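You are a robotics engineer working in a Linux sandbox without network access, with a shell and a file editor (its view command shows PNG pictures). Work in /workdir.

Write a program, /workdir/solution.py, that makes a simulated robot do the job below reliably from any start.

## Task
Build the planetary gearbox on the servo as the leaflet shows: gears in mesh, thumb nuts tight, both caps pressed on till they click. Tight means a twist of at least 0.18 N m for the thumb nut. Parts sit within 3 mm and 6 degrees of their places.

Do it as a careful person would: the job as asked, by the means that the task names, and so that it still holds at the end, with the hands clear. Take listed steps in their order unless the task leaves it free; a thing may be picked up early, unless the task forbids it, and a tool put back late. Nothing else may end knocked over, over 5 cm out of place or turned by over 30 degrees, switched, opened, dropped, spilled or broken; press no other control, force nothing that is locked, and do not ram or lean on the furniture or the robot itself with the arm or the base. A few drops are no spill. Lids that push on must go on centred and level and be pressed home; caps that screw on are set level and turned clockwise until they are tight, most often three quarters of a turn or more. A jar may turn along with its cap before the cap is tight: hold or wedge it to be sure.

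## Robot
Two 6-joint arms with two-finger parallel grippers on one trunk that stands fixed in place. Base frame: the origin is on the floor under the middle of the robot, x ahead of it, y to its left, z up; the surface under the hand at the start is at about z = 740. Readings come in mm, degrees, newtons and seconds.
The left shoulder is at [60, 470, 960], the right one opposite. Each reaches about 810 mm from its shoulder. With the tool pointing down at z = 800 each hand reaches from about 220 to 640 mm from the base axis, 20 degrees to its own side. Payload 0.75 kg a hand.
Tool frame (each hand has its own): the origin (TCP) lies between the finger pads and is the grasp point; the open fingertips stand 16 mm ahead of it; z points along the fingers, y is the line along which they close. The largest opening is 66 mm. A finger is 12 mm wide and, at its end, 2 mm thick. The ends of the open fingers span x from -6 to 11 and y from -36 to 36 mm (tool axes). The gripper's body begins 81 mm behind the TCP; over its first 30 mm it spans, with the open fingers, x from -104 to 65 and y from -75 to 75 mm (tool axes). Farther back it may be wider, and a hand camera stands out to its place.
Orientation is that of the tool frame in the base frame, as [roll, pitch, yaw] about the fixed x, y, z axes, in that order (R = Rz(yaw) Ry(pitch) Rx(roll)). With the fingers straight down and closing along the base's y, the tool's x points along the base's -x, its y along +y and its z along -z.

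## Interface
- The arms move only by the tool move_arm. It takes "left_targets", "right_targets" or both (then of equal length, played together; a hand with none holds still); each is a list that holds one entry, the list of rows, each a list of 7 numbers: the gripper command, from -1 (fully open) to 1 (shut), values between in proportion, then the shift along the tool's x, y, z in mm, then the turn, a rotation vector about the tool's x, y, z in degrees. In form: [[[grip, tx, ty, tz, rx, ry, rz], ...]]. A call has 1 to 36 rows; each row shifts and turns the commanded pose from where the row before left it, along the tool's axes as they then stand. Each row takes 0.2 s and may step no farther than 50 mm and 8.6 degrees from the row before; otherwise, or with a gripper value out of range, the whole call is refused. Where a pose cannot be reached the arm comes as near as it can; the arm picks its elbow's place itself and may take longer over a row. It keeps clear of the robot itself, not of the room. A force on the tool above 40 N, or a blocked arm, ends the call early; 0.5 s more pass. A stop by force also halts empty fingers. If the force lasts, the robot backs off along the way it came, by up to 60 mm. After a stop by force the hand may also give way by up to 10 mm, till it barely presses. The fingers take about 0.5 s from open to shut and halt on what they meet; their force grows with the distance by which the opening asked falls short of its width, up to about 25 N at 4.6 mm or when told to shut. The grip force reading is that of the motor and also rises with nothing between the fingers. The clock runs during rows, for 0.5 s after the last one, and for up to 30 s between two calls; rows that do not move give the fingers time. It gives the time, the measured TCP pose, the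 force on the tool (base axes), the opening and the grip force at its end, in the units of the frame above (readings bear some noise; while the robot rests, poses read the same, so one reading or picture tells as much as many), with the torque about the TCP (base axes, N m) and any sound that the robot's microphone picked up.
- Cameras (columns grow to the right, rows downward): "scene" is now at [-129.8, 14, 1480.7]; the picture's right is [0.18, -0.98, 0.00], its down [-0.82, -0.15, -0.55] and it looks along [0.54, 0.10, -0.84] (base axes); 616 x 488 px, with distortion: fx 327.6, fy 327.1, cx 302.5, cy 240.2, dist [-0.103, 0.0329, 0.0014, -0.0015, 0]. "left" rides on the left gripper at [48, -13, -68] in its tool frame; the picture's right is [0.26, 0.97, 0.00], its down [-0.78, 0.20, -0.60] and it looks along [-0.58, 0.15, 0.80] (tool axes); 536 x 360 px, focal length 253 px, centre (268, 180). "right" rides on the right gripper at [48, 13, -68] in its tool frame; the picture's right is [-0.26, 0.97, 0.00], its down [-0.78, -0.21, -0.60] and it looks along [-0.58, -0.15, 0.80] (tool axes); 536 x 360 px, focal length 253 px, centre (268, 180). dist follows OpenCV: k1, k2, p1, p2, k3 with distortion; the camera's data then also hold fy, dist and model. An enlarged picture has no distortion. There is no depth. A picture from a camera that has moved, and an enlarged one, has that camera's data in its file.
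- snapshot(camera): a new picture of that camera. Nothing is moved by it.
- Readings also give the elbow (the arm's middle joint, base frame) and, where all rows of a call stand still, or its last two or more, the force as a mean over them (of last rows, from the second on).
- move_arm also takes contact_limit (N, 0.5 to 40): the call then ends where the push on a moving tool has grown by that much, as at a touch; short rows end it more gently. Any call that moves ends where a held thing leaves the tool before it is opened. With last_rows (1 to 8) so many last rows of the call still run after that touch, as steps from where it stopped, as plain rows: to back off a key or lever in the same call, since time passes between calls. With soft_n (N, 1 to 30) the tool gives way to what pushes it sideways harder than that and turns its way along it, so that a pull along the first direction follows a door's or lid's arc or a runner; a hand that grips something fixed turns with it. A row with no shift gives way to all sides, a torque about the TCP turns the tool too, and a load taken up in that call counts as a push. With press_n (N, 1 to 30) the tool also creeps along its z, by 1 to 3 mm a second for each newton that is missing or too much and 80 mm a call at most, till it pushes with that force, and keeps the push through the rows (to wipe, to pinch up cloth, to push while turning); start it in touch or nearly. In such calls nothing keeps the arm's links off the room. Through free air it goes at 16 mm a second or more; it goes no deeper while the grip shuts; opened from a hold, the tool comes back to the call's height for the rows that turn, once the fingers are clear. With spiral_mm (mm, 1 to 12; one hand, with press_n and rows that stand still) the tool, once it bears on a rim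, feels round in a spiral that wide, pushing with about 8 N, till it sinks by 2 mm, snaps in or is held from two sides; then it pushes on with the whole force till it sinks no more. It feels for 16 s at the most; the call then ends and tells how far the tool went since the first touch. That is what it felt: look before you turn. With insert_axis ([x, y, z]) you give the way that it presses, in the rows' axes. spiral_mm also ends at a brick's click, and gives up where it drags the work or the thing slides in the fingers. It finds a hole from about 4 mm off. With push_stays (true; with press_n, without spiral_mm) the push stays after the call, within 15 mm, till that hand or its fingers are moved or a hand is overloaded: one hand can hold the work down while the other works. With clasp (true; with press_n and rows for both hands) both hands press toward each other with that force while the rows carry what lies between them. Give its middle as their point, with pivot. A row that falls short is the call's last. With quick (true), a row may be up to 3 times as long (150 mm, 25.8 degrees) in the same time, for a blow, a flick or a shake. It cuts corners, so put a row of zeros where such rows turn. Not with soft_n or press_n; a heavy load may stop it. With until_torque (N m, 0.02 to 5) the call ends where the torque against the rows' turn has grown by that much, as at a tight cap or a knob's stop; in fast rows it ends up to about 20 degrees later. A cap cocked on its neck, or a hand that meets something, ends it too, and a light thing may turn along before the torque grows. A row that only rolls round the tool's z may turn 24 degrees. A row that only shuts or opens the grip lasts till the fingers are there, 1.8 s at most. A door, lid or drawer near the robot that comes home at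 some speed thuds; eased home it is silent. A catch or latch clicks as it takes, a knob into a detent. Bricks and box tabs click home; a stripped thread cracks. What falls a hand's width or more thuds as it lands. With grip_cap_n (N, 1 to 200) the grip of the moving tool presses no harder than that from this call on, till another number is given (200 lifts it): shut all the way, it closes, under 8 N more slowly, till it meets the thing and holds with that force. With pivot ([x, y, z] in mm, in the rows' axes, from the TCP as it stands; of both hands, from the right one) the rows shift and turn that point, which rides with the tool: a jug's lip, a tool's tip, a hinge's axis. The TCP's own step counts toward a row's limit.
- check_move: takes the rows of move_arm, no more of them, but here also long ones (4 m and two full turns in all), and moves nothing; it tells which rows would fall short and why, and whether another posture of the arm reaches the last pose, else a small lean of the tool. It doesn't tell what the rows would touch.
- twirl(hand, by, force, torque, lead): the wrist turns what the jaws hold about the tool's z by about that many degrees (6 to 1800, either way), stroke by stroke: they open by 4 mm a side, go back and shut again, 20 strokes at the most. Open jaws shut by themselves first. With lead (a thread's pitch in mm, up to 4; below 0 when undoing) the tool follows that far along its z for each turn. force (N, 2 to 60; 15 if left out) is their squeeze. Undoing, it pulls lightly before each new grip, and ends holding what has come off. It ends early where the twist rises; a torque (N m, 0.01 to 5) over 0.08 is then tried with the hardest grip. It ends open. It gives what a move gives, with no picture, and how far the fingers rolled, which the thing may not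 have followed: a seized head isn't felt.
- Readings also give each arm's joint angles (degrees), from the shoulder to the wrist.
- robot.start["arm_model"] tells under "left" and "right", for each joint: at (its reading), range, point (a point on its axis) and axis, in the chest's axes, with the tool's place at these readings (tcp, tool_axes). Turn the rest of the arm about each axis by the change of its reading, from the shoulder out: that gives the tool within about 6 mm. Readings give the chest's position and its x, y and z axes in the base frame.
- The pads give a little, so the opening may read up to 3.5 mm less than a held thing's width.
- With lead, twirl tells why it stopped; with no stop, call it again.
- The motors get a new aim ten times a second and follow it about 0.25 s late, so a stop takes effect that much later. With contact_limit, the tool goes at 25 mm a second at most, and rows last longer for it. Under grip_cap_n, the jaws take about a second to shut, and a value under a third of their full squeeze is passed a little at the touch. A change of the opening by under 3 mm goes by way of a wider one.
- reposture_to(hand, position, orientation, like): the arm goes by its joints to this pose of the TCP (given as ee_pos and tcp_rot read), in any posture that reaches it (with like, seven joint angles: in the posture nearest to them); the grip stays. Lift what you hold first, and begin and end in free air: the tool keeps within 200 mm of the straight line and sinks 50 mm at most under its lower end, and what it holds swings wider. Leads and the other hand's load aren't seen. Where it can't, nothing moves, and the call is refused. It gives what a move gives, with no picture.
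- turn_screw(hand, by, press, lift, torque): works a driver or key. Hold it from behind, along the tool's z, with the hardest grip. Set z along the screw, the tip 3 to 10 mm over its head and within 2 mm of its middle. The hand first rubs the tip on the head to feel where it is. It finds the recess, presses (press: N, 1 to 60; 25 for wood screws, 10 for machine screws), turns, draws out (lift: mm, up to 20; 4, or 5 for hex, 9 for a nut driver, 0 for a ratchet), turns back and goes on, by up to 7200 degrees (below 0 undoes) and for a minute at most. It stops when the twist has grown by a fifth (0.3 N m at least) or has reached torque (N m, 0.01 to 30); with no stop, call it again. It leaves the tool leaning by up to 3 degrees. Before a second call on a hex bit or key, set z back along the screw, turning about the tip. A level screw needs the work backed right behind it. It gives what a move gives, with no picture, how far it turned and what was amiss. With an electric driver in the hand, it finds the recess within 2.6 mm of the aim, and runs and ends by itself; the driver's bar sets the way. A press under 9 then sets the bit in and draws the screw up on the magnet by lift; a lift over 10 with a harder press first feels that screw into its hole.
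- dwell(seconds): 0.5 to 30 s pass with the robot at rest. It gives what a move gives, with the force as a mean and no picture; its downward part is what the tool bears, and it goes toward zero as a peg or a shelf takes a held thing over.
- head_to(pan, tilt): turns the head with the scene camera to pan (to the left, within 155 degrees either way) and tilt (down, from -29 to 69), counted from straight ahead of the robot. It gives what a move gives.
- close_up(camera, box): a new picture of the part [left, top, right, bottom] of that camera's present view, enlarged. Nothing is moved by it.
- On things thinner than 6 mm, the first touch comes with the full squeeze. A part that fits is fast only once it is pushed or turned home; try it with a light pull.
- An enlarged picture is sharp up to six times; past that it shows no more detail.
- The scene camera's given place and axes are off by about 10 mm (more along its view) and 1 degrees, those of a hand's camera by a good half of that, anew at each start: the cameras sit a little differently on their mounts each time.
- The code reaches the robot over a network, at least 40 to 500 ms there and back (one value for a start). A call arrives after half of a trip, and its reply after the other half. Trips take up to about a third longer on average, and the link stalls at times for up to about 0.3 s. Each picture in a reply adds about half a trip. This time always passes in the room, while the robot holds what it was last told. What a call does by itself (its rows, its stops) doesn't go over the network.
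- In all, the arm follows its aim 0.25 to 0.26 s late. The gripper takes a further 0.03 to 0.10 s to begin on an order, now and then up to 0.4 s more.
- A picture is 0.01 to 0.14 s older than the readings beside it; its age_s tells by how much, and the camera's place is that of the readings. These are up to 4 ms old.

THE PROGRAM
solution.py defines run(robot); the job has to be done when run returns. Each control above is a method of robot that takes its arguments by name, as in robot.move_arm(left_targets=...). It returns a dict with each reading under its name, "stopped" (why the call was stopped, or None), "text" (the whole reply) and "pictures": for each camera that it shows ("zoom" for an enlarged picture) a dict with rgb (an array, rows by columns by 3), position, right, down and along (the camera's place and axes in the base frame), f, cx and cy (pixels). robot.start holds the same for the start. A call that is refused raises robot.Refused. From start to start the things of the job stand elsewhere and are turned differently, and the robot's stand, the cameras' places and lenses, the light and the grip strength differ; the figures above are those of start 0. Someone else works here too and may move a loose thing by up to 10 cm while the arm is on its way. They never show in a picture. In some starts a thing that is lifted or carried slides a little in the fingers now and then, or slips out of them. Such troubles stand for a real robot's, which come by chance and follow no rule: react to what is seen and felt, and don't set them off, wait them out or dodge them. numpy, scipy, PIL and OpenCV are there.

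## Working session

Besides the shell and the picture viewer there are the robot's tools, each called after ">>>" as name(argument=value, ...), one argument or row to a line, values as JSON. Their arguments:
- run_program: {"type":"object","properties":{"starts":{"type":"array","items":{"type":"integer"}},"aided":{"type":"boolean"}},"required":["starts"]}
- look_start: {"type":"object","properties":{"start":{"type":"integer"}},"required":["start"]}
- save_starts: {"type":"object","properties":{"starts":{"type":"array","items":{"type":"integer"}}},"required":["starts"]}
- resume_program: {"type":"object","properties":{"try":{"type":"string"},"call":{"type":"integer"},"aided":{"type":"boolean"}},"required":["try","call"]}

Start 0 reads:
time_s: 0.0
left_ee_pos: [365.8, 248.6, 1016.9]
left_tcp_rot: [179.4, -0.7, 179.9]
left_wrist_force: [-0.1, -0.1, -0.7]
left_moment: [0.01, 0.0, 0.0]
left_width: 66.0
left_grasp_force: 0.1
left_joint angles: [35.9, 4.5, 0.0, 92.7, 0.0, 83.8, 35.7]
left_elbow: [125.8, 419.8, 1252.3]
right_ee_pos: [339.2, -94.0, 1027.9]
right_tcp_rot: [-179.3, -0.5, -179.7]
right_wrist_force: [0.0, -0.2, -0.1]
right_moment: [-0.02, 0.0, -0.03]
right_width: 66.0
right_grasp_force: 0.0
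right_joint angles: [53.4, 23.0, 0.0, 64.3, 0.0, 93.7, 53.1]
right_elbow: [158.0, -329.4, 1212.6]
chest position: [-0.1, -0.0, 960.1]
chest axes: [[1.0, 0.0, 0.0], [0.0, 1.0, 0.0], [0.0, 0.0, 1.0]]
head pan, tilt: [10.3, 56.8]
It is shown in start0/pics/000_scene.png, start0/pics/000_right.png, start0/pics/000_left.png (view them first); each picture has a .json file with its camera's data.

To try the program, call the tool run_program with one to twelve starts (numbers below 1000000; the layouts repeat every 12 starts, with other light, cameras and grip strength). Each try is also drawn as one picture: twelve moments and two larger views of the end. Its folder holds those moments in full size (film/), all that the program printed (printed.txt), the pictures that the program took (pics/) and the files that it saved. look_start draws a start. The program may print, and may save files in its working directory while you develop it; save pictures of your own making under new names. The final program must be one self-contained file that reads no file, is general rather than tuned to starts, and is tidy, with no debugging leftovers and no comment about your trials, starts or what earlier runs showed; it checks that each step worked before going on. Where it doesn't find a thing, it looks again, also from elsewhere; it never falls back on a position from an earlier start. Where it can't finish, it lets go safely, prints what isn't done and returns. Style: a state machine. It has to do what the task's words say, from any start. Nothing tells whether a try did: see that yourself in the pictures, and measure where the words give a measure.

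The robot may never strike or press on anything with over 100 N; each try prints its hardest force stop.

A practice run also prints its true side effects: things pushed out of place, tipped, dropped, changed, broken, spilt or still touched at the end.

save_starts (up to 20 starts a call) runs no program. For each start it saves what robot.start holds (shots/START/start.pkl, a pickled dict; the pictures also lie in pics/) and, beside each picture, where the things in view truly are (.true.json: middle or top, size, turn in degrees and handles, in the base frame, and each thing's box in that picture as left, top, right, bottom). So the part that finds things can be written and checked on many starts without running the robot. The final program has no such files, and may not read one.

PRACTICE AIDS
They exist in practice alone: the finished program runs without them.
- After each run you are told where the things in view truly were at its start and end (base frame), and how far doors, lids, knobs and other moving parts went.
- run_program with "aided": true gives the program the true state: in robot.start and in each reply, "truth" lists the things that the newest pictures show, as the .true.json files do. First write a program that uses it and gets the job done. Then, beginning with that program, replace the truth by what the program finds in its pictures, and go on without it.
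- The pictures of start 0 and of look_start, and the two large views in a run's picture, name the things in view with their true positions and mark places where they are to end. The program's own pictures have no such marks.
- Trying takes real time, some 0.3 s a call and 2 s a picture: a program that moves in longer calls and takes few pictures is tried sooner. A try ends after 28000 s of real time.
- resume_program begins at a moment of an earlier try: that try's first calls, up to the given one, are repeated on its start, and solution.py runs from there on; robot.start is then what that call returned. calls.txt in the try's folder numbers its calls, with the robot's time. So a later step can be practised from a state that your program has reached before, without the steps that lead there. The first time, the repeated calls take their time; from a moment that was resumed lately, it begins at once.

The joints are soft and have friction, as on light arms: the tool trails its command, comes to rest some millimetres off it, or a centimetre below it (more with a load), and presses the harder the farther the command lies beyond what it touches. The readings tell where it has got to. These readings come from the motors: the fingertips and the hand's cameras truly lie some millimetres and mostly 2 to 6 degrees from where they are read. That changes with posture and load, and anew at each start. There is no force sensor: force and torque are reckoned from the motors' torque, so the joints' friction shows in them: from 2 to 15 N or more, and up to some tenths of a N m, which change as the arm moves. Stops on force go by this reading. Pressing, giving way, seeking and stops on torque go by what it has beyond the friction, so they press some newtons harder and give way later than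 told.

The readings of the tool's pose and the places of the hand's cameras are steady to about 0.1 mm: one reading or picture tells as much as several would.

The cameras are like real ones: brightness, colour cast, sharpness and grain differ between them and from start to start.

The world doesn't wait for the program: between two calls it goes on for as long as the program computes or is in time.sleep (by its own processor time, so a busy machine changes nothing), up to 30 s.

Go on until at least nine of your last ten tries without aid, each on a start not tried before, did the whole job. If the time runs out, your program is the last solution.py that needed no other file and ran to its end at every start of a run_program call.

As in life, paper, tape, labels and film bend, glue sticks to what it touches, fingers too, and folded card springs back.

```bash
cd /workdir; ls -laR . | head -50; nproc; free -g; python3 -c "import cv2, scipy, numpy; print(cv2.__version__, scipy.__version__, numpy.__version__)"; pip list 2>/dev/null
```

```text
.:
total 16
drwxr-xr-x  4 agent agent 4096 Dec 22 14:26 .
drwxr-xr-x 22 root  root  4096 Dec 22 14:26 ..
drwxr-xr-x  2 agent agent 4096 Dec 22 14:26 pics
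drwxr-xr-x  3 agent agent 4096 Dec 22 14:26 start0

./pics:
total 8
drwxr-xr-x 2 agent agent 4096 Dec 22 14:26 .
drwxr-xr-x 4 agent agent 4096 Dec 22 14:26 ..

./start0:
total 12
drwxr-xr-x 3 agent agent 4096 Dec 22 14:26 .
drwxr-xr-x 4 agent agent 4096 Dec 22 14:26 ..
drwxr-xr-x 2 agent agent 4096 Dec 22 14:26 pics

./start0/pics:
total 892
drwxr-xr-x 2 agent agent   4096 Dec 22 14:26 .
drwxr-xr-x 3 agent agent   4096 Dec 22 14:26 ..
-rw-r--r-- 1 agent agent    193 Jan  1  1970 000_left.json
-rw-r--r-- 1 agent agent 255231 Jan  1  1970 000_left.png
-rw-r--r-- 1 agent agent    196 Jan  1  1970 000_right.json
-rw-r--r-- 1 agent agent 246591 Jan  1  1970 000_right.png
-rw-r--r-- 1 agent agent    272 Jan  1  1970 000_scene.json
-rw-r--r-- 1 agent agent 384396 Jan  1  1970 000_scene.png
2
               total        used        free      shared  buff/cache   available
Mem:               3           0           3           0           0           3
Swap:              0           0           0
4.12.0 1.16.1 2.3.5
```

View /workdir/start0/pics/000_scene.png

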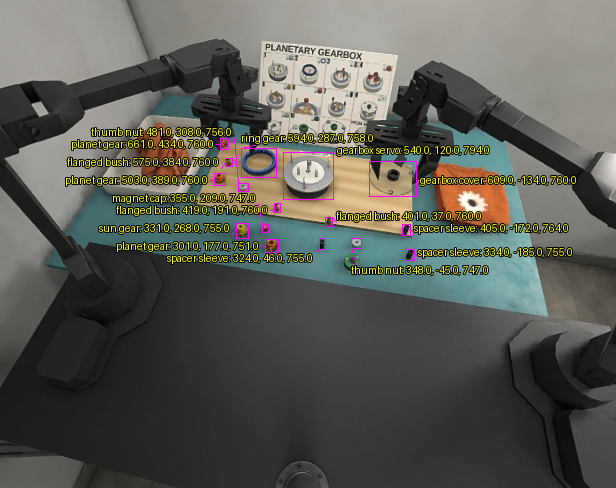

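View /workdir/start0/pics/000_right.png

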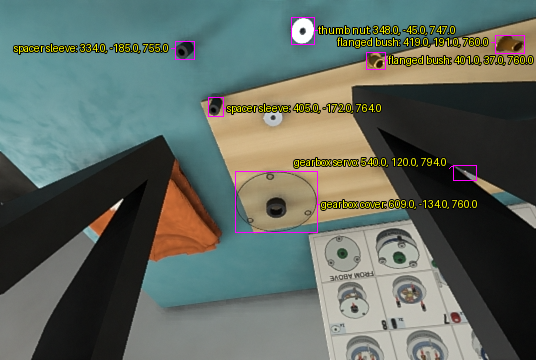

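View /workdir/start0/pics/000_left.png

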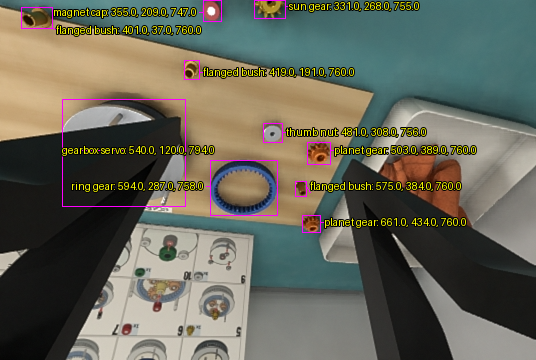

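>>> save_starts(
  starts=[0,1,2,3,4,5,6,7,8,9,10,11],
)

```text
shots/0: start.pkl, pics/000_scene.true.json, pics/000_right.true.json, pics/000_left.true.json
shots/1: start.pkl, pics/000_scene.true.json, pics/000_right.true.json, pics/000_left.true.json
shots/2: start.pkl, pics/000_scene.true.json, pics/000_right.true.json, pics/000_left.true.json
shots/3: start.pkl, pics/000_scene.true.json, pics/000_right.true.json, pics/000_left.true.json
shots/4: start.pkl, pics/000_scene.true.json, pics/000_right.true.json, pics/000_left.true.json
shots/5: start.pkl, pics/000_scene.true.json, pics/000_right.true.json, pics/000_left.true.json
shots/6: start.pkl, pics/000_scene.true.json, pics/000_right.true.json, pics/000_left.true.json
shots/7: start.pkl, pics/000_scene.true.json, pics/000_right.true.json, pics/000_left.true.json
shots/8: start.pkl, pics/000_scene.true.json, pics/000_right.true.json, pics/000_left.true.json
shots/9: start.pkl, pics/000_scene.true.json, pics/000_right.true.json, pics/000_left.true.json
shots/10: start.pkl, pics/000_scene.true.json, pics/000_right.true.json, pics/000_left.true.json
shots/11: start.pkl, pics/000_scene.true.json, pics/000_right.true.json, pics/000_left.true.json
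```

```bash
cd /workdir; cat start0/pics/*.json; ls -R shots | head -40
```

```text
{"position": [318.5, 235.9, 1086.5], "right": [-0.2526, 0.9675, 0.0144], "down": [0.7842, 0.196, 0.5886], "along": [0.5666, 0.16, -0.8083], "f": 253.3, "cx": 268.0, "cy": 180.0, "age_s": 0.093}{"position": [291.7, -81.4, 1095.0], "right": [0.2516, 0.9678, -0.0139], "down": [0.7823, -0.1949, 0.5917], "along": [0.5698, -0.1597, -0.806], "f": 253.3, "cx": 268.0, "cy": 180.0, "age_s": 0.09}{"position": [-129.8, 14.0, 1480.7], "right": [0.179, -0.9839, 0.0], "down": [-0.8231, -0.1497, -0.5479], "along": [0.539, 0.0981, -0.8366], "f": 327.6, "cx": 302.5, "cy": 240.2, "fy": 327.1, "dist": [-0.103, 0.0329, 0.0014, -0.0015, 0], "model": "radial", "age_s": 0.089}shots:
0
1
10
11
2
3
4
5
6
7
8
9

shots/0:
pics
start.pkl

shots/0/pics:
000_left.json
000_left.png
000_left.true.json
000_right.json
000_right.png
000_right.true.json
000_scene.json
000_scene.png
000_scene.true.json

shots/1:
pics
start.pkl

shots/1/pics:
000_left.json
000_left.png
000_left.true.json
000_right.json
000_right.png
000_right.true.json
```

```bash
cd /workdir; cat shots/0/pics/000_scene.true.json; echo; python3 -c "
import pickle,pprint
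s=pickle.load(open('shots/0/start.pkl','rb'))
for k,v in s.items():
    if k=='pictures':
        for c,p in v.items(): print(c,{a:(b if a!='rgb' else b.shape) for a,b in p.items()})
    else: print(k,':',v)
"
```

```text
{"time_s": 0.0, "things": [{"name": "gearbox servo", "centre": [540.0, 120.0, 794.0], "size": [148.0, 148.0, 90.0], "yaw": -90.0, "tilt": 0, "foot_top_z": [749.0, 839.0], "box": [283, 152, 333, 199]}, {"name": "ring gear", "centre": [594.0, 287.0, 758.0], "size": [109.0, 109.0, 18.0], "yaw": -74.0, "tilt": 0, "foot_top_z": [749.0, 767.0], "box": [241, 148, 276, 177]}, {"name": "flanged bush", "centre": [575.0, 384.0, 760.0], "size": [18.0, 18.0, 22.0], "yaw": 61.0, "tilt": 0, "foot_top_z": [749.0, 771.0], "box": [225, 158, 232, 166]}, {"name": "planet gear", "centre": [661.0, 434.0, 760.0], "size": [34.0, 34.0, 22.0], "yaw": 39.0, "tilt": 0, "foot_top_z": [749.0, 771.0], "box": [220, 138, 228, 149]}, {"name": "flanged bush", "centre": [401.0, 37.0, 760.0], "size": [18.0, 18.0, 22.0], "yaw": 143.0, "tilt": 0, "foot_top_z": [749.0, 771.0], "box": [325, 217, 332, 226]}, {"name": "planet gear", "centre": [503.0, 389.0, 760.0], "size": [34.0, 34.0, 22.0], "yaw": -86.0, "tilt": 0, "foot_top_z": [749.0, 771.0], "box": [214, 173, 225, 185]}, {"name": "flanged bush", "centre": [419.0, 191.0, 760.0], "size": [18.0, 18.0, 22.0], "yaw": 179.0, "tilt": 0, "foot_top_z": [749.0, 771.0], "box": [274, 203, 280, 212]}, {"name": "planet gear", "centre": [301.0, 177.0, 751.0], "size": [34.0, 34.0, 22.0], "yaw": 35.0, "tilt": 0, "foot_top_z": [740.0, 762.0], "box": [265, 239, 278, 252]}, {"name": "sun gear", "centre": [331.0, 268.0, 755.0], "size": [34.0, 34.0, 31.0], "yaw": 149.0, "tilt": 0, "foot_top_z": [740.0, 771.0], "box": [236, 223, 248, 238]}, {"name": "spacer sleeve",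 "centre": [334.0, -185.0, 755.0], "size": [15.0, 15.0, 30.0], "yaw": -152.0, "tilt": 0, "foot_top_z": [740.0, 770.0], "box": [405, 249, 414, 260]}, {"name": "spacer sleeve", "centre": [324.0, 46.0, 755.0], "size": [15.0, 15.0, 30.0], "yaw": 76.0, "tilt": 0, "foot_top_z": [740.0, 770.0], "box": [319, 238, 325, 249]}, {"name": "spacer sleeve", "centre": [405.0, -172.0, 764.0], "size": [15.0, 15.0, 30.0], "yaw": -119.0, "tilt": 0, "foot_top_z": [749.0, 779.0], "box": [402, 224, 410, 235]}, {"name": "gearbox cover", "centre": [609.0, -134.0, 760.0], "size": [148.0, 148.0, 22.0], "yaw": -93.0, "tilt": 0, "foot_top_z": [749.0, 770.0], "box": [369, 161, 416, 196]}, {"name": "magnet cap", "centre": [355.0, 209.0, 747.0], "size": [18.0, 18.0, 14.0], "yaw": -4.0, "tilt": 0, "foot_top_z": [740.0, 753.0], "box": [262, 224, 268, 232]}, {"name": "thumb nut", "centre": [481.0, 308.0, 756.0], "size": [26.0, 26.0, 14.0], "yaw": 139.0, "tilt": 0, "foot_top_z": [749.0, 763.0], "box": [238, 183, 248, 191]}, {"name": "thumb nut", "centre": [348.0, -45.0, 747.0], "size": [26.0, 26.0, 14.0], "yaw": 89.0, "tilt": 0, "foot_top_z": [740.0, 754.0], "box": [351, 238, 361, 248]}]}
stopped : None
text : time_s: 0.0
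left_ee_pos: [365.8, 248.6, 1016.9]
left_tcp_rot: [179.4, -0.7, 179.9]
left_wrist_force: [-0.1, -0.1, -0.7]
left_moment: [0.01, 0.0, 0.0]
left_width: 66.0
left_grasp_force: 0.1
left_joint angles: [35.9, 4.5, 0.0, 92.7, 0.0, 83.8, 35.7]
left_elbow: [125.8, 419.8, 1252.3]
right_ee_pos: [339.2, -94.0, 1027.9]
right_tcp_rot: [-179.3, -0.5, -179.7]
right_wrist_force: [0.0, -0.2, -0.1]
right_moment: [-0.02, 0.0, -0.03]
right_width: 66.0
right_grasp_force: 0.0
right_joint angles: [53.4, 23.0, 0.0, 64.3, 0.0, 93.7, 53.1]
right_elbow: [158.0, -329.4, 1212.6]
chest position: [-0.1, -0.0, 960.1]
chest axes: [[1.0, 0.0, 0.0], [0.0, 1.0, 0.0], [0.0, 0.0, 1.0]]
head pan, tilt: [10.3, 56.8]
time_s : 0.0
left_ee_pos : [365.8, 248.6, 1016.9]
left_tcp_rot : [179.4, -0.7, 179.9]
left_wrist_force : [-0.1, -0.1, -0.7]
left_moment : [0.01, 0.0, 0.0]
left_width : 66.0
left_grasp_force : 0.1
left_joint angles : [35.9, 4.5, 0.0, 92.7, 0.0, 83.8, 35.7]
left_elbow : [125.8, 419.8, 1252.3]
right_ee_pos : [339.2, -94.0, 1027.9]
right_tcp_rot : [-179.3, -0.5, -179.7]
right_wrist_force : [0.0, -0.2, -0.1]
right_moment : [-0.02, 0.0, -0.03]
right_width : 66.0
right_grasp_force : 0.0
right_joint angles : [53.4, 23.0, 0.0, 64.3, 0.0, 93.7, 53.1]
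right_elbow : [158.0, -329.4, 1212.6]
chest position : [-0.1, -0.0, 960.1]
chest axes : [[1.0, 0.0, 0.0], [0.0, 1.0, 0.0], [0.0, 0.0, 1.0]]
head pan, tilt : [10.3, 56.8]
scene {'position': array([-129.8,   14. , 1480.7]), 'right': array([ 0.179 , -0.9839,  0.    ]), 'down': array([-0.8231, -0.1497, -0.5479]), 'along': array([ 0.539 ,  0.0981, -0.8366]), 'f': 327.6, 'cx': 302.5, 'cy': 240.2, 'fy': 327.1, 'dist': array([-0.103 ,  0.0329,  0.0014, -0.0015,  0.    ]), 'model': 'radial', 'age_s': 0.089, 'rgb': (488, 616, 3)}
right {'position': array([ 291.7,  -81.4, 1095. ]), 'right': array([ 0.2516,  0.9678, -0.0139]), 'down': array([ 0.7823, -0.1949,  0.5917]), 'along': array([ 0.5698, -0.1597, -0.806 ]), 'f': 253.3, 'cx': 268.0, 'cy': 180.0, 'age_s': 0.09, 'rgb': (360, 536, 3)}
left {'position': array([ 318.5,  235.9, 1086.5]), 'right': array([-0.2526,  0.9675,  0.0144]), 'down': array([0.7842, 0.196 , 0.5886]), 'along': array([ 0.5666,  0.16  , -0.8083]), 'f': 253.3, 'cx': 268.0, 'cy': 180.0, 'age_s': 0.093, 'rgb': (360, 536, 3)}
arm_model : {'left': {'at': [35.94, 4.55, 0.0, 92.66, -0.03, 83.77, 35.74], 'range': [[-175.0, 175.0], [-104.0, 70.0], [0.0, 0.0], [2.0, 178.0], [-175.0, 175.0], [-105.0, 126.0], [-175.0, 175.0]], 'point': [[60.0, 470.0, -48.0], [60.0, 470.0, 0.0], [60.0, 470.0, 0.0], [127.3, 421.2, 294.3], [288.0, 304.8, 269.2], [368.3, 246.5, 256.7], [366.9, 247.6, 151.9]], 'axis': [[0.0, 0.0, -1.0], [0.5869, 0.8097, 0.0], [0.0, 0.0, 0.0], [0.5869, 0.8097, 0.0], [-0.8033, 0.5822, 0.1255], [0.5869, 0.8096, 0.0005], [0.0136, -0.0104, 0.9999]], 'slides': [False, False, False, False, False, False, False], 'tcp': [365.7, 248.6, 57.0], 'tool_axes': [[-0.9999, 0.0026, 0.0128], [0.0027, 0.9999, 0.0103], [-0.0128, 0.0104, -0.9999]]}, 'right': {'at': [53.4, 22.95, 0.0, 64.25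, 0.01, 93.71, 53.06], 'range': [[-175.0, 175.0], [-104.0, 70.0], [0.0, 0.0], [2.0, 178.0], [-175.0, 175.0], [-105.0, 126.0], [-175.0, 175.0]], 'point': [[60.0, -470.0, -48.1], [60.0, -470.0, 0.0], [60.0, -470.0, 0.0], [162.5, -332.1, 253.0], [281.6, -171.7, 262.8], [341.1, -91.5, 267.6], [340.1, -92.8, 162.9]], 'axis': [[0.0, 0.0, 1.0], [-0.8028, 0.5963, 0.0], [0.0, 0.0, 0.0], [-0.8028, 0.5963, 0.0], [0.5955, 0.8018, 0.0487], [-0.8028, 0.5962, 0.0003], [-0.0097, -0.0126, -0.9999]], 'slides': [False, False, False, False, False, False, False], 'tcp': [339.3, -94.0, 67.9], 'tool_axes': [[-0.9999, -0.005, 0.009], [-0.0052, 0.9999, -0.0126], [-0.0089, -0.0126, -0.9999]]}}
```

```bash
cd /workdir; cat > solution.py <<'EOF'
import numpy as np, cv2, pickle
def run(robot):
    s=robot.start
    print(s.get('truth'))
    r=robot.close_up(camera='scene', box=[250,30,400,150])
    print(r['text']); print({k:(v if k!='rgb' else v.shape) for k,v in r['pictures']['zoom'].items()})
    for b in ([255,40,330,100],[320,40,395,100],[255,80,330,140],[320,80,395,140],[265,135,355,210],[200,130,290,200]):
        r=robot.close_up(camera='scene', box=b)
    r=robot.close_up(camera='right', box=[300,220,480,360])
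    r=robot.close_up(camera='left', box=[80,220,260,360])
    r=robot.snapshot(camera='left')
    print(r['text']); print(r.keys())
    r=robot.move_arm(left_targets=[[[-1,0,0,0,0,0,0]]])
    print(r['text']); print(r.keys(), r['pictures'].keys())
    print([a for a in dir(robot)])
EOF
```

```text
(no output)
```

>>> run_program(
  starts=[0],
  aided=true,
)

```text
start 0: the program ran to its end; ended at 4 s after 11 calls; force stops 0; side effects: none; picture: runs/002_start0/film.png
truly, at the start (base frame, mm): gearbox servo middle [540.0, 120.0, 794.0], turned -90.0 degrees; ring gear middle [594.0, 287.0, 758.0], turned -74.0 degrees; flanged bush middle [575.0, 384.0, 760.0], turned 61.0 degrees; planet gear middle [661.0, 434.0, 760.0], turned 39.0 degrees; flanged bush middle [401.0, 37.0, 760.0], turned 143.0 degrees; planet gear middle [503.0, 389.0, 760.0], turned -86.0 degrees; flanged bush middle [419.0, 191.0, 760.0], turned 179.0 degrees; planet gear middle [301.0, 177.0, 751.0], turned 35.0 degrees; sun gear middle [331.0, 268.0, 755.0], turned 149.0 degrees; spacer sleeve middle [334.0, -185.0, 755.0], turned -152.0 degrees; spacer sleeve middle [324.0, 46.0, 755.0], turned 76.0 degrees; spacer sleeve middle [405.0, -172.0, 764.0], turned -119.0 degrees; gearbox cover middle [609.0, -134.0, 760.0], turned -93.0 degrees; magnet cap middle [355.0, 209.0, 747.0], turned -4.0 degrees; thumb nut middle [481.0, 308.0, 756.0], turned 139.0 degrees; thumb nut middle [348.0, -45.0, 747.0], turned 89.0 degrees
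truly, at the end (base frame, mm): gearbox servo middle [540.0, 120.0, 794.0], turned -90.0 degrees; ring gear middle [594.0, 287.0, 758.0], turned -74.0 degrees; flanged bush middle [575.0, 384.0, 760.0], turned 61.0 degrees; planet gear middle [661.0, 434.0, 760.0], turned 39.0 degrees; flanged bush middle [401.0, 37.0, 760.0], turned 143.0 degrees; planet gear middle [503.0, 389.0, 760.0], turned -86.0 degrees; flanged bush middle [419.0, 191.0, 760.0], turned 179.0 degrees; planet gear middle [301.0, 177.0, 751.0], turned 35.0 degrees; sun gear middle [331.0, 268.0, 755.0], turned 149.0 degrees; spacer sleeve middle [334.0, -185.0, 755.0], turned -152.0 degrees; spacer sleeve middle [324.0, 46.0, 755.0], turned 76.0 degrees; spacer sleeve middle [405.0, -172.0, 764.0], turned -119.0 degrees; gearbox cover middle [609.0, -134.0, 760.0], turned -93.0 degrees; magnet cap middle [355.0, 209.0, 747.0], turned -4.0 degrees; thumb nut middle [481.0, 308.0, 756.0], turned 139.0 degrees; thumb nut middle [348.0, -45.0, 747.0], turned 89.0 degrees
0, 18.0, 14.0], 'yaw': -4.0, 'tilt': 0, 'foot_top_z': [740.0, 753.0]}, {'name': 'thumb nut', 'centre': [481.0, 308.0, 756.0], 'size': [26.0, 26.0, 14.0], 'yaw': 139.0, 'tilt': 0, 'foot_top_z': [749.0, 763.0]}, {'name': 'thumb nut', 'centre': [348.0, -45.0, 747.0], 'size': [26.0, 26.0, 14.0], 'yaw': 89.0, 'tilt': 0, 'foot_top_z': [740.0, 754.0]}]
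3.73 times; it has an f, cx and cy of its own
{'position': array([-129.8,   14. , 1480.7]), 'right': array([ 0.179 , -0.9839,  0.    ]), 'down': array([-0.8231, -0.1497, -0.5479]), 'along': array([ 0.539 ,  0.0981, -0.8366]), 'f': 1223.0, 'cx': 217.7, 'cy': 828.2, 'age_s': 0.086, 'rgb': (488, 616, 3)}
taken
dict_keys(['stopped', 'text', 'taken', 'truth', 'pictures'])
time_s: 4.1
left_ee_pos: [366.0, 248.5, 1016.6]
left_tcp_rot: [179.5, -0.7, 179.9]
left_wrist_force: [0.0, -1.0, 0.6]
left_mean force: [1.05, -0.72, 0.57]
left_moment: [0.03, 0.06, 0.03]
left_width: 66.0
left_grasp_force: 0.0
left_joint angles: [35.9, 4.5, 0.0, 92.7, 0.0, 83.6, 35.7]
left_elbow: [125.8, 419.8, 1252.3]
right_ee_pos: [339.2, -93.9, 1027.5]
right_tcp_rot: [-179.3, -0.5, -179.7]
right_wrist_force: [0.7, 1.5, 1.3]
right_mean force: [0.85, 1.69, 0.72]
right_moment: [-0.05, 0.04, 0.0]
right_width: 66.0
right_grasp_force: 0.1
right_joint angles: [53.4, 22.9, 0.0, 64.4, 0.0, 93.5, 53.1]
right_elbow: [158.0, -329.4, 1212.6]
left joints allow a turn about the tool's z of: [210.0, -140.0]
chest position: [-0.1, -0.0, 960.1]
chest axes: [[1.0, 0.0, 0.0], [0.0, 1.0, 0.0], [0.0, 0.0, 1.0]]
head pan, tilt: [10.3, 56.8]
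dict_keys(['stopped', 'text', 'time_s', 'left_ee_pos', 'left_tcp_rot', 'left_wrist_force', 'left_mean force', 'left_moment', 'left_width', 'left_grasp_force', 'left_joint angles', 'left_elbow', 'right_ee_pos', 'right_tcp_rot', 'right_wrist_force', 'right_mean force', 'right_moment', 'right_width', 'right_grasp_force', 'right_joint angles', 'right_elbow', "left joints allow a turn about the tool's z of", 'chest position', 'chest axes', 'head pan, tilt', 'truth', 'pictures']) dict_keys([])
['Refused', '__class__', '__delattr__', '__dict__', '__dir__', '__doc__', '__eq__', '__firstlineno__', '__format__', '__ge__', '__getattr__', '__getattribute__', '__getstate__', '__gt__', '__hash__', '__init__', '__init_subclass__', '__le__', '__lt__', '__module__', '__ne__', '__new__', '__reduce__', '__reduce_ex__', '__repr__', '__setattr__', '__sizeof__', '__static_attributes__', '__str__', '__subclasshook__', '__weakref__', '_answer', '_n', 'start']
```

```bash
cd /workdir; ls -R runs/002_start0; cat runs/002_start0/calls.txt
```

```text
runs/002_start0:
calls.txt
film
film.png
pics
printed.txt
solution.py

runs/002_start0/film:
00_0s.png
01_0s.png
02_0s.png
03_0s.png
04_0s.png
05_0s.png
06_4s.png
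07_4s.png
08_4s.png
09_4s.png
10_4s.png
11_4s.png

runs/002_start0/pics:
000_left.json
000_left.png
000_right.json
000_right.png
000_scene.json
000_scene.png
001_zoom.json
001_zoom.png
002_zoom.json
002_zoom.png
003_zoom.json
003_zoom.png
004_zoom.json
004_zoom.png
005_zoom.json
005_zoom.png
006_zoom.json
006_zoom.png
007_zoom.json
007_zoom.png
008_zoom.json
008_zoom.png
009_zoom.json
009_zoom.png
010_left.json
010_left.png
1 0.1 s close_up
2 0.5 s close_up
3 0.8 s close_up
4 1.1 s close_up
5 1.4 s close_up
6 1.8 s close_up
7 2.1 s close_up
8 2.4 s close_up
9 2.8 s close_up
10 3.1 s snapshot
11 4.1 s move_arm
```

View /workdir/runs/002_start0/film.png

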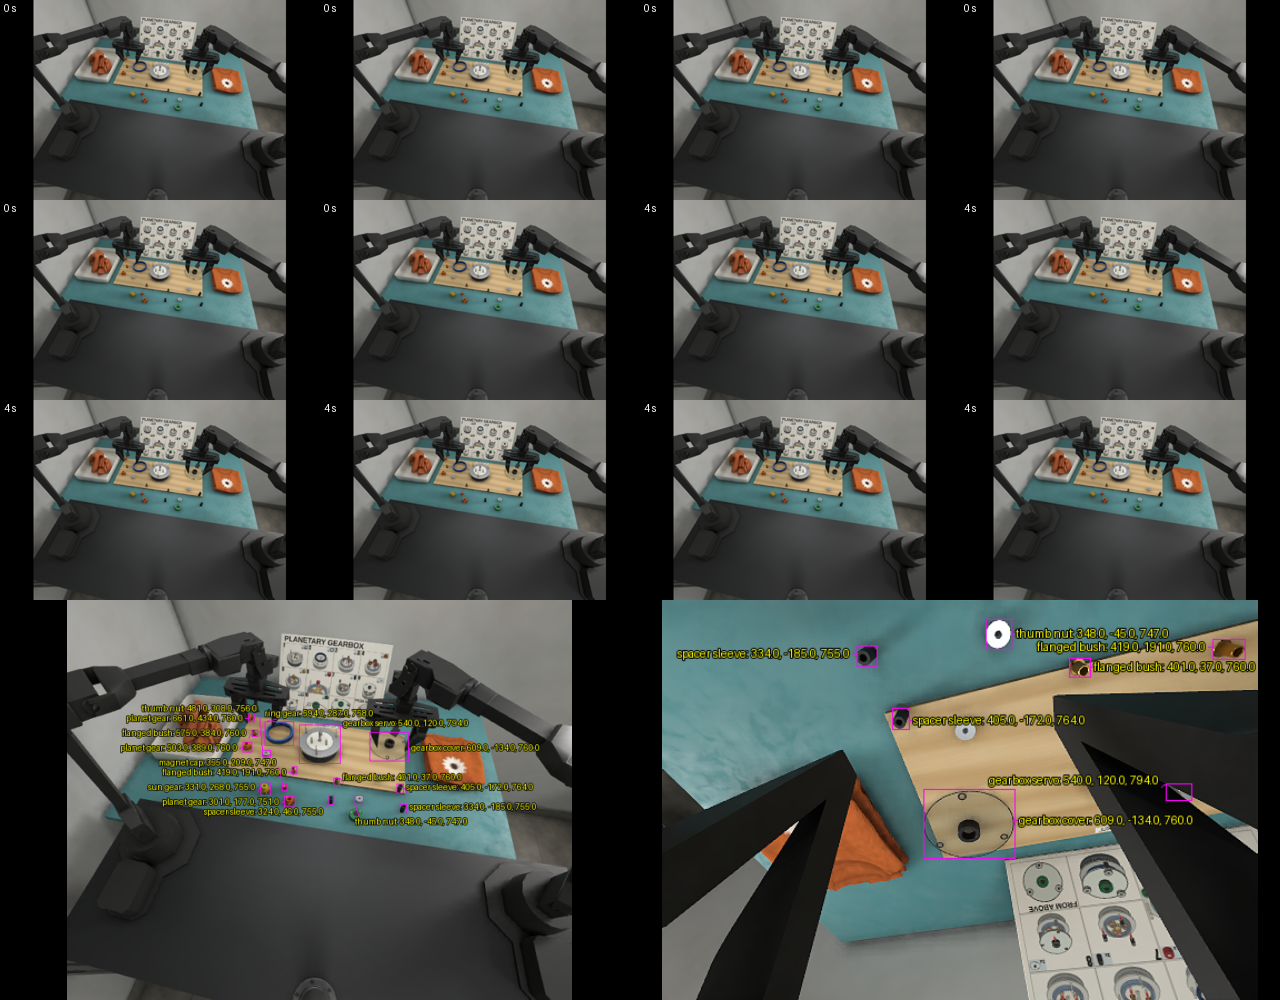

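View /workdir/runs/002_start0/pics/001_zoom.png

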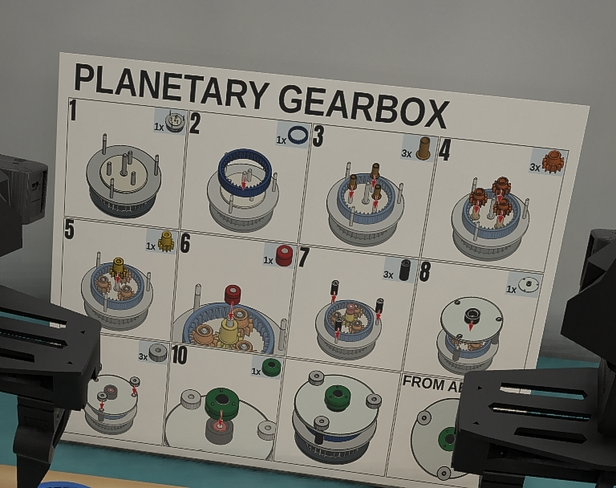

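View /workdir/runs/002_start0/pics/002_zoom.png

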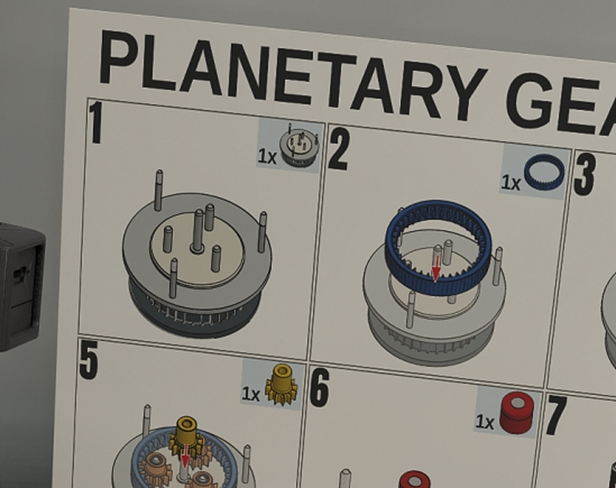

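View /workdir/runs/002_start0/pics/006_zoom.png

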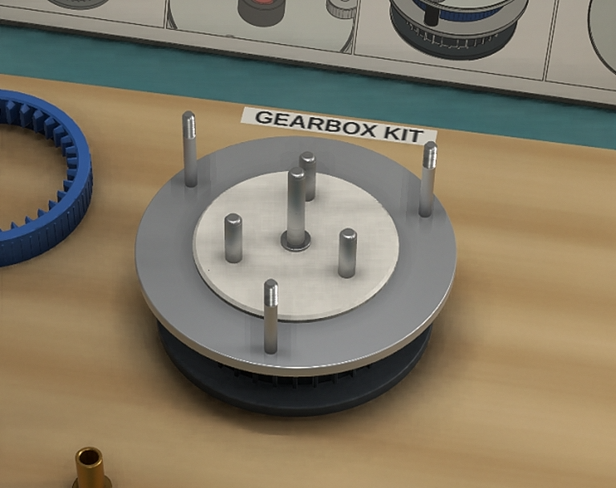

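View /workdir/runs/002_start0/pics/008_zoom.png

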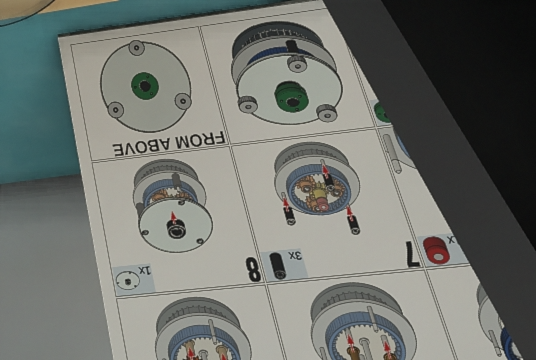

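```bash
cd /workdir; python3 -c "
import pickle,json,cv2,numpy as np
ims=[]
for i in range(12):
    s=pickle.load(open(f'shots/{i}/start.pkl','rb'))
    im=s['pictures']['scene']['rgb'][:,:,::-1]
    ims.append(im[20:320,60:560])
    th={}
    for c in ('scene','left','right'):
        for t in json.load(open(f'shots/{i}/pics/000_{c}.true.json'))['things']:
            th[(t['name'],tuple(t['centre']))]=t
    print('--',i,s['left_ee_pos'],s['right_ee_pos'],s['head pan, tilt'],s['pictures']['scene']['position'],s['pictures']['scene']['f'],s['pictures']['left']['f'], s['arm_model']['left']['point'][1], s['chest position'])
    for k in sorted(th): t=th[k]; print('   ',t['name'],[int(v) for v in t['centre']],t['yaw'],t['foot_top_z'][0], t['size'] if i==0 or 'cap' in t['name'] else '', t['tilt'] or '')
m=np.vstack([np.hstack(ims[r*3:r*3+3]) for r in range(4)])
cv2.imwrite('/tmp/m.png',m)
"
```

```text
-- 0 [365.8, 248.6, 1016.9] [339.2, -94.0, 1027.9] [10.3, 56.8] [-129.8   14.  1480.7] 327.6 253.3 [60.0, 470.0, 0.0] [-0.1, -0.0, 960.1]
    flanged bush [401, 37, 760] 143.0 749.0 [18.0, 18.0, 22.0] 
    flanged bush [419, 191, 760] 179.0 749.0 [18.0, 18.0, 22.0] 
    flanged bush [575, 384, 760] 61.0 749.0 [18.0, 18.0, 22.0] 
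    gearbox cover [609, -134, 760] -93.0 749.0 [148.0, 148.0, 22.0] 
    gearbox servo [540, 120, 794] -90.0 749.0 [148.0, 148.0, 90.0] 
    magnet cap [355, 209, 747] -4.0 740.0 [18.0, 18.0, 14.0] 
    planet gear [301, 177, 751] 35.0 740.0 [34.0, 34.0, 22.0] 
    planet gear [503, 389, 760] -86.0 749.0 [34.0, 34.0, 22.0] 
    planet gear [661, 434, 760] 39.0 749.0 [34.0, 34.0, 22.0] 
    ring gear [594, 287, 758] -74.0 749.0 [109.0, 109.0, 18.0] 
    spacer sleeve [324, 46, 755] 76.0 740.0 [15.0, 15.0, 30.0] 
    spacer sleeve [334, -185, 755] -152.0 740.0 [15.0, 15.0, 30.0] 
    spacer sleeve [405, -172, 764] -119.0 749.0 [15.0, 15.0, 30.0] 
    sun gear [331, 268, 755] 149.0 740.0 [34.0, 34.0, 31.0] 
    thumb nut [348, -45, 747] 89.0 740.0 [26.0, 26.0, 14.0] 
    thumb nut [481, 308, 756] 139.0 749.0 [26.0, 26.0, 14.0] 
-- 1 [429.0, 342.8, 1055.2] [342.1, -83.5, 1028.3] [6.0, 56.7] [-128.8    8.2 1480.9] 294.8 253.3 [60.0, 470.0, 0.0] [-0.0, -0.1, 959.8]
    flanged bush [414, 167, 760] 44.0 749.0  
    flanged bush [521, 391, 760] -155.0 749.0  
    flanged bush [650, 62, 760] -20.0 749.0  
    gearbox cover [610, -66, 760] -88.0 749.0  
    gearbox servo [550, 120, 794] -88.0 749.0  
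    magnet cap [351, 438, 747] 27.0 740.0 [18.0, 18.0, 14.0] 
    planet gear [279, 234, 751] 69.0 740.0  
    planet gear [524, 301, 760] 173.0 749.0  
    planet gear [661, 121, 760] 75.0 749.0  
    ring gear [613, 290, 758] -88.0 749.0  
    spacer sleeve [268, 33, 755] -91.0 740.0  
    spacer sleeve [499, -121, 764] -79.0 749.0  
    spacer sleeve [542, -188, 764] -125.0 749.0  
    sun gear [337, 65, 755] 112.0 740.0  
    thumb nut [368, 244, 747] 134.0 740.0  
    thumb nut [415, 0, 756] -25.0 749.0  
-- 2 [298.0, 190.3, 1090.4] [286.3, -35.1, 1042.2] [1.9, 54.6] [-125.7    2.6 1483.9] 355.5 253.3 [60.0, 470.0, 0.0] [-0.1, 0.2, 960.0]
    flanged bush [271, 353, 751] -27.0 740.0  
    flanged bush [414, 353, 760] -137.0 749.0  
    flanged bush [484, 446, 751] -133.0 740.0  
    gearbox cover [595, -67, 760] -90.0 749.0  
    gearbox servo [540, 120, 794] -90.0 749.0  
    magnet cap [657, 215, 756] -179.0 749.0 [18.0, 18.0, 14.0] 
    planet gear [326, 362, 751] -137.0 740.0  
    planet gear [483, 357, 760] 161.0 749.0  
    planet gear [585, 443, 757] -170.0 739.0  25
    ring gear [591, 311, 758] 89.0 749.0  
    spacer sleeve [320, -5, 755] 150.0 740.0  
    spacer sleeve [474, -208, 755] 129.0 740.0  
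    spacer sleeve [639, 88, 764] 75.0 749.0  
    sun gear [386, 188, 760] 74.0 738.0  20
    thumb nut [298, 115, 747] -138.0 740.0  
    thumb nut [388, -243, 747] -36.0 740.0  
-- 3 [314.4, 160.7, 1074.6] [348.3, -57.2, 1033.5] [21.9, 51.7] [-128.4   31.6 1488. ] 275.7 253.3 [60.0, 470.0, 0.0] [-0.1, -0.0, 960.0]
    flanged bush [284, 306, 751] 44.0 740.0  
    flanged bush [324, 143, 751] -53.0 740.0  
    flanged bush [407, 392, 760] 160.0 749.0  
    gearbox cover [605, -64, 760] -8.0 749.0  
    gearbox servo [501, 115, 794] 8.0 749.0  
    magnet cap [510, 429, 756] 0.0 749.0 [18.0, 18.0, 14.0] 
    planet gear [607, 429, 760] -47.0 749.0  
    planet gear [656, 160, 760] -117.0 749.0  
    planet gear [757, 404, 751] 73.0 740.0  
    ring gear [533, 299, 758] -131.0 749.0  
    spacer sleeve [343, 306, 755] -160.0 740.0  
    spacer sleeve [547, -172, 764] -32.0 749.0  
    spacer sleeve [617, 65, 764] -152.0 749.0  
    sun gear [422, 311, 764] 111.0 749.0  
    thumb nut [346, 235, 747] 28.0 740.0  
    thumb nut [605, -180, 756] -18.0 749.0  
-- 4 [300.2, 187.1, 1095.4] [344.4, -71.0, 978.3] [8.5, 51.8] [-121.6   12.6 1485.7] 292.4 253.3 [60.0, 470.0, 0.0] [0.0, 0.1, 960.1]
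    flanged bush [320, 189, 751] -115.0 740.0  
    flanged bush [347, 104, 751] 168.0 740.0  
    flanged bush [387, 60, 751] -160.0 740.0  
    gearbox cover [609, -51, 760] 92.0 749.0  
    gearbox servo [540, 120, 794] -90.0 749.0  
    magnet cap [421, 414, 756] 96.0 749.0 [18.0, 18.0, 14.0] 
    planet gear [412, 285, 760] -147.0 749.0  
    planet gear [657, 116, 760] 73.0 749.0  
    planet gear [730, 418, 751] 175.0 740.0  
    ring gear [536, 368, 758] 152.0 749.0  
    spacer sleeve [307, -98, 755] 137.0 740.0  
    spacer sleeve [350, -173, 755] -140.0 740.0  
    spacer sleeve [381, 228, 747] 97.0 737.0  90
    sun gear [272, 184, 755] 165.0 740.0  
    thumb nut [298, 130, 747] 26.0 740.0  
    thumb nut [546, -172, 756] 94.0 749.0  
-- 5 [296.0, 194.8, 1088.5] [337.6, -98.1, 978.9] [22.7, 56.1] [-133.7   30.6 1481.7] 330.0 253.3 [60.0, 470.0, 0.0] [0.1, 0.1, 960.1]
    flanged bush [318, 300, 751] 136.0 740.0  
    flanged bush [343, 29, 751] 141.0 740.0  
    flanged bush [639, 51, 760] -177.0 749.0  
    gearbox cover [595, -67, 760] -90.0 749.0  
    gearbox servo [540, 120, 794] -90.0 749.0  
    magnet cap [332, 414, 747] -102.0 740.0 [18.0, 18.0, 14.0] 
    planet gear [461, 432, 760] 34.0 749.0  
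    planet gear [481, 366, 760] 78.0 749.0  
    planet gear [570, 397, 760] -90.0 749.0  
    ring gear [607, 300, 758] -170.0 749.0  
    spacer sleeve [304, 58, 755] -135.0 740.0  
    spacer sleeve [308, 124, 755] 83.0 740.0  
    spacer sleeve [497, -48, 764] -120.0 749.0  
    sun gear [668, 198, 764] 169.0 749.0  
    thumb nut [346, 178, 747] -66.0 740.0  
    thumb nut [428, -34, 756] 173.0 749.0  
-- 6 [311.4, 166.1, 1083.9] [339.6, -91.8, 978.9] [5.7, 50.0] [-120.7    8.6 1490.5] 352.5 253.3 [60.0, 470.0, 0.0] [0.1, -0.0, 960.0]
    flanged bush [274, -2, 751] -162.0 740.0  
    flanged bush [395, 443, 751] 104.0 740.0  
    flanged bush [511, 353, 760] -15.0 749.0  
    gearbox cover [575, -124, 760] 4.0 749.0  
    gearbox servo [530, 112, 794] -91.0 749.0  
    magnet cap [476, 366, 756] 16.0 749.0 [18.0, 18.0, 14.0] 
    planet gear [408, 187, 760] 18.0 749.0  
    planet gear [438, 411, 760] -90.0 749.0  
    planet gear [765, 431, 751] 128.0 740.0  
    ring gear [600, 278, 758] -91.0 749.0  
    spacer sleeve [420, -131, 764] -21.0 749.0  
    spacer sleeve [645, 145, 764] 128.0 749.0  
    spacer sleeve [653, 26, 764] -125.0 749.0  
    sun gear [309, 174, 755] -167.0 740.0  
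    thumb nut [311, -128, 747] -19.0 740.0  
    thumb nut [452, -2, 756] -114.0 749.0  
-- 7 [454.4, 386.8, 1044.2] [349.5, -42.6, 979.7] [3.5, 51.4] [-122.1    5.1 1488.4] 271.0 253.3 [60.0, 470.0, 0.0] [0.1, 0.2, 960.0]
    flanged bush [584, 151, 760] -176.0 749.0  
    flanged bush [674, 62, 760] -57.0 749.0  
    gearbox cover [610, -72, 760] -90.0 749.0  
    gearbox servo [483, 138, 794] 90.0 749.0  
    magnet cap [296, 294, 747] -131.0 740.0 [18.0, 18.0, 14.0] 
    planet gear [343, 207, 751] 16.0 740.0  
    planet gear [618, 415, 760] -46.0 749.0  
    planet gear [682, 445, 756] 90.0 740.0  17
    ring gear [558, 296, 758] 173.0 749.0  
    spacer sleeve [376, 2, 755] -12.0 740.0  
    spacer sleeve [444, -94, 764] -33.0 749.0  
    spacer sleeve [476, 308, 764] -174.0 749.0  
    sun gear [357, 281, 755] 53.0 740.0  
    thumb nut [303, -3, 747] 101.0 740.0  
    thumb nut [323, -147, 747] 1.0 740.0  
    thumb nut [581, -207, 752] -174.0 735.0  55
-- 8 [351.0, 226.4, 1043.7] [283.9, -51.1, 1059.7] [19.3, 56.6] [-132.7   26.  1481.1] 271.3 253.3 [60.0, 470.0, 0.0] [-0.1, -0.2, 960.1]
    flanged bush [285, 154, 751] -152.0 740.0  
    flanged bush [387, 289, 751] -107.0 740.0  
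    flanged bush [429, -38, 760] -156.0 749.0  
    gearbox cover [595, -67, 760] -90.0 749.0  
    gearbox servo [540, 120, 794] -90.0 749.0  
    magnet cap [575, 397, 756] -64.0 749.0 [18.0, 18.0, 14.0] 
    planet gear [319, 307, 751] 124.0 740.0  
    planet gear [632, 433, 760] 108.0 749.0  
    planet gear [695, 447, 751] -100.0 740.0  
    ring gear [608, 288, 758] -90.0 749.0  
    spacer sleeve [376, -25, 755] 54.0 740.0  
    spacer sleeve [387, 215, 755] 5.0 740.0  
    spacer sleeve [647, 125, 764] 48.0 749.0  
    sun gear [429, 105, 764] 122.0 749.0  
    thumb nut [347, 103, 747] -115.0 740.0  
    thumb nut [432, 43, 756] 102.0 749.0  
-- 9 [355.0, 307.3, 1012.4] [348.2, -53.2, 978.2] [9.1, 42.4] [-113.7   15.  1502.6] 345.1 253.3 [60.0, 470.0, 0.0] [-0.1, 0.0, 960.1]
    flanged bush [345, 212, 751] -106.0 740.0  
    flanged bush [413, 207, 760] -13.0 749.0  
    flanged bush [650, 163, 760] 122.0 749.0  
    gearbox cover [595, -67, 760] -90.0 749.0  
    gearbox servo [540, 120, 794] -90.0 749.0  
    magnet cap [470, 281, 756] -21.0 749.0 [18.0, 18.0, 14.0] 
    planet gear [405, 445, 757] -91.0 740.0  23
    planet gear [559, 433, 760] -1.0 749.0  
    planet gear [666, 424, 760] -166.0 749.0  
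    ring gear [590, 295, 758] -179.0 749.0  
    spacer sleeve [391, -199, 755] 137.0 740.0  
    spacer sleeve [391, 5, 755] 15.0 740.0  
    spacer sleeve [677, 91, 764] 166.0 749.0  
    sun gear [311, 277, 755] 99.0 740.0  
    thumb nut [331, 91, 747] -180.0 740.0  
    thumb nut [358, -47, 747] 116.0 740.0  
-- 10 [366.3, 199.8, 1007.6] [279.0, -74.5, 1068.5] [9.0, 50.4] [-121.8   13.5 1490. ] 293.9 253.3 [60.0, 470.0, 0.0] [-0.0, 0.1, 960.0]
    flanged bush [426, 418, 760] -123.0 749.0  
    flanged bush [469, -39, 760] 48.0 749.0  
    flanged bush [668, 111, 760] 67.0 749.0  
    gearbox cover [595, -67, 760] -90.0 749.0  
    gearbox servo [540, 120, 794] -90.0 749.0  
    magnet cap [432, 319, 756] -43.0 749.0 [18.0, 18.0, 14.0] 
    planet gear [421, 266, 760] 146.0 749.0  
    planet gear [651, 198, 760] 153.0 749.0  
    planet gear [741, 426, 751] -98.0 740.0  
    ring gear [608, 288, 758] -90.0 749.0  
    spacer sleeve [312, -1, 755] -133.0 740.0  
    spacer sleeve [407, 86, 764] 87.0 749.0  
    spacer sleeve [424, -110, 764] 74.0 749.0  
    sun gear [653, 392, 764] 40.0 749.0  
    thumb nut [348, 45, 747] 136.0 740.0  
    thumb nut [422, 193, 756] 137.0 749.0  
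-- 11 [361.4, 208.9, 1010.3] [342.4, -81.0, 978.1] [8.1, 58.3] [-131.3   10.7 1478.7] 323.3 253.3 [60.0, 470.0, 0.0] [0.1, -0.2, 959.9]
    flanged bush [355, 285, 751] -116.0 740.0  
    flanged bush [456, 298, 760] -49.0 749.0  
    flanged bush [533, 6, 760] 17.0 749.0  
    gearbox cover [607, -144, 760] 175.0 749.0  
    gearbox servo [540, 120, 794] -90.0 749.0  
    magnet cap [652, 208, 756] 45.0 749.0 [18.0, 18.0, 14.0] 
    planet gear [292, 244, 751] 129.0 740.0  
    planet gear [498, 444, 757] -113.0 738.0  24
    planet gear [770, 369, 751] 88.0 740.0  
    ring gear [608, 288, 758] -90.0 749.0  
    spacer sleeve [366, 95, 755] 148.0 740.0  
    spacer sleeve [370, -27, 755] -71.0 740.0  
    spacer sleeve [409, 185, 764] -11.0 749.0  
    sun gear [661, 137, 764] 79.0 749.0  
    thumb nut [426, 90, 756] 144.0 749.0  
    thumb nut [481, -186, 756] 146.0 749.0  
```

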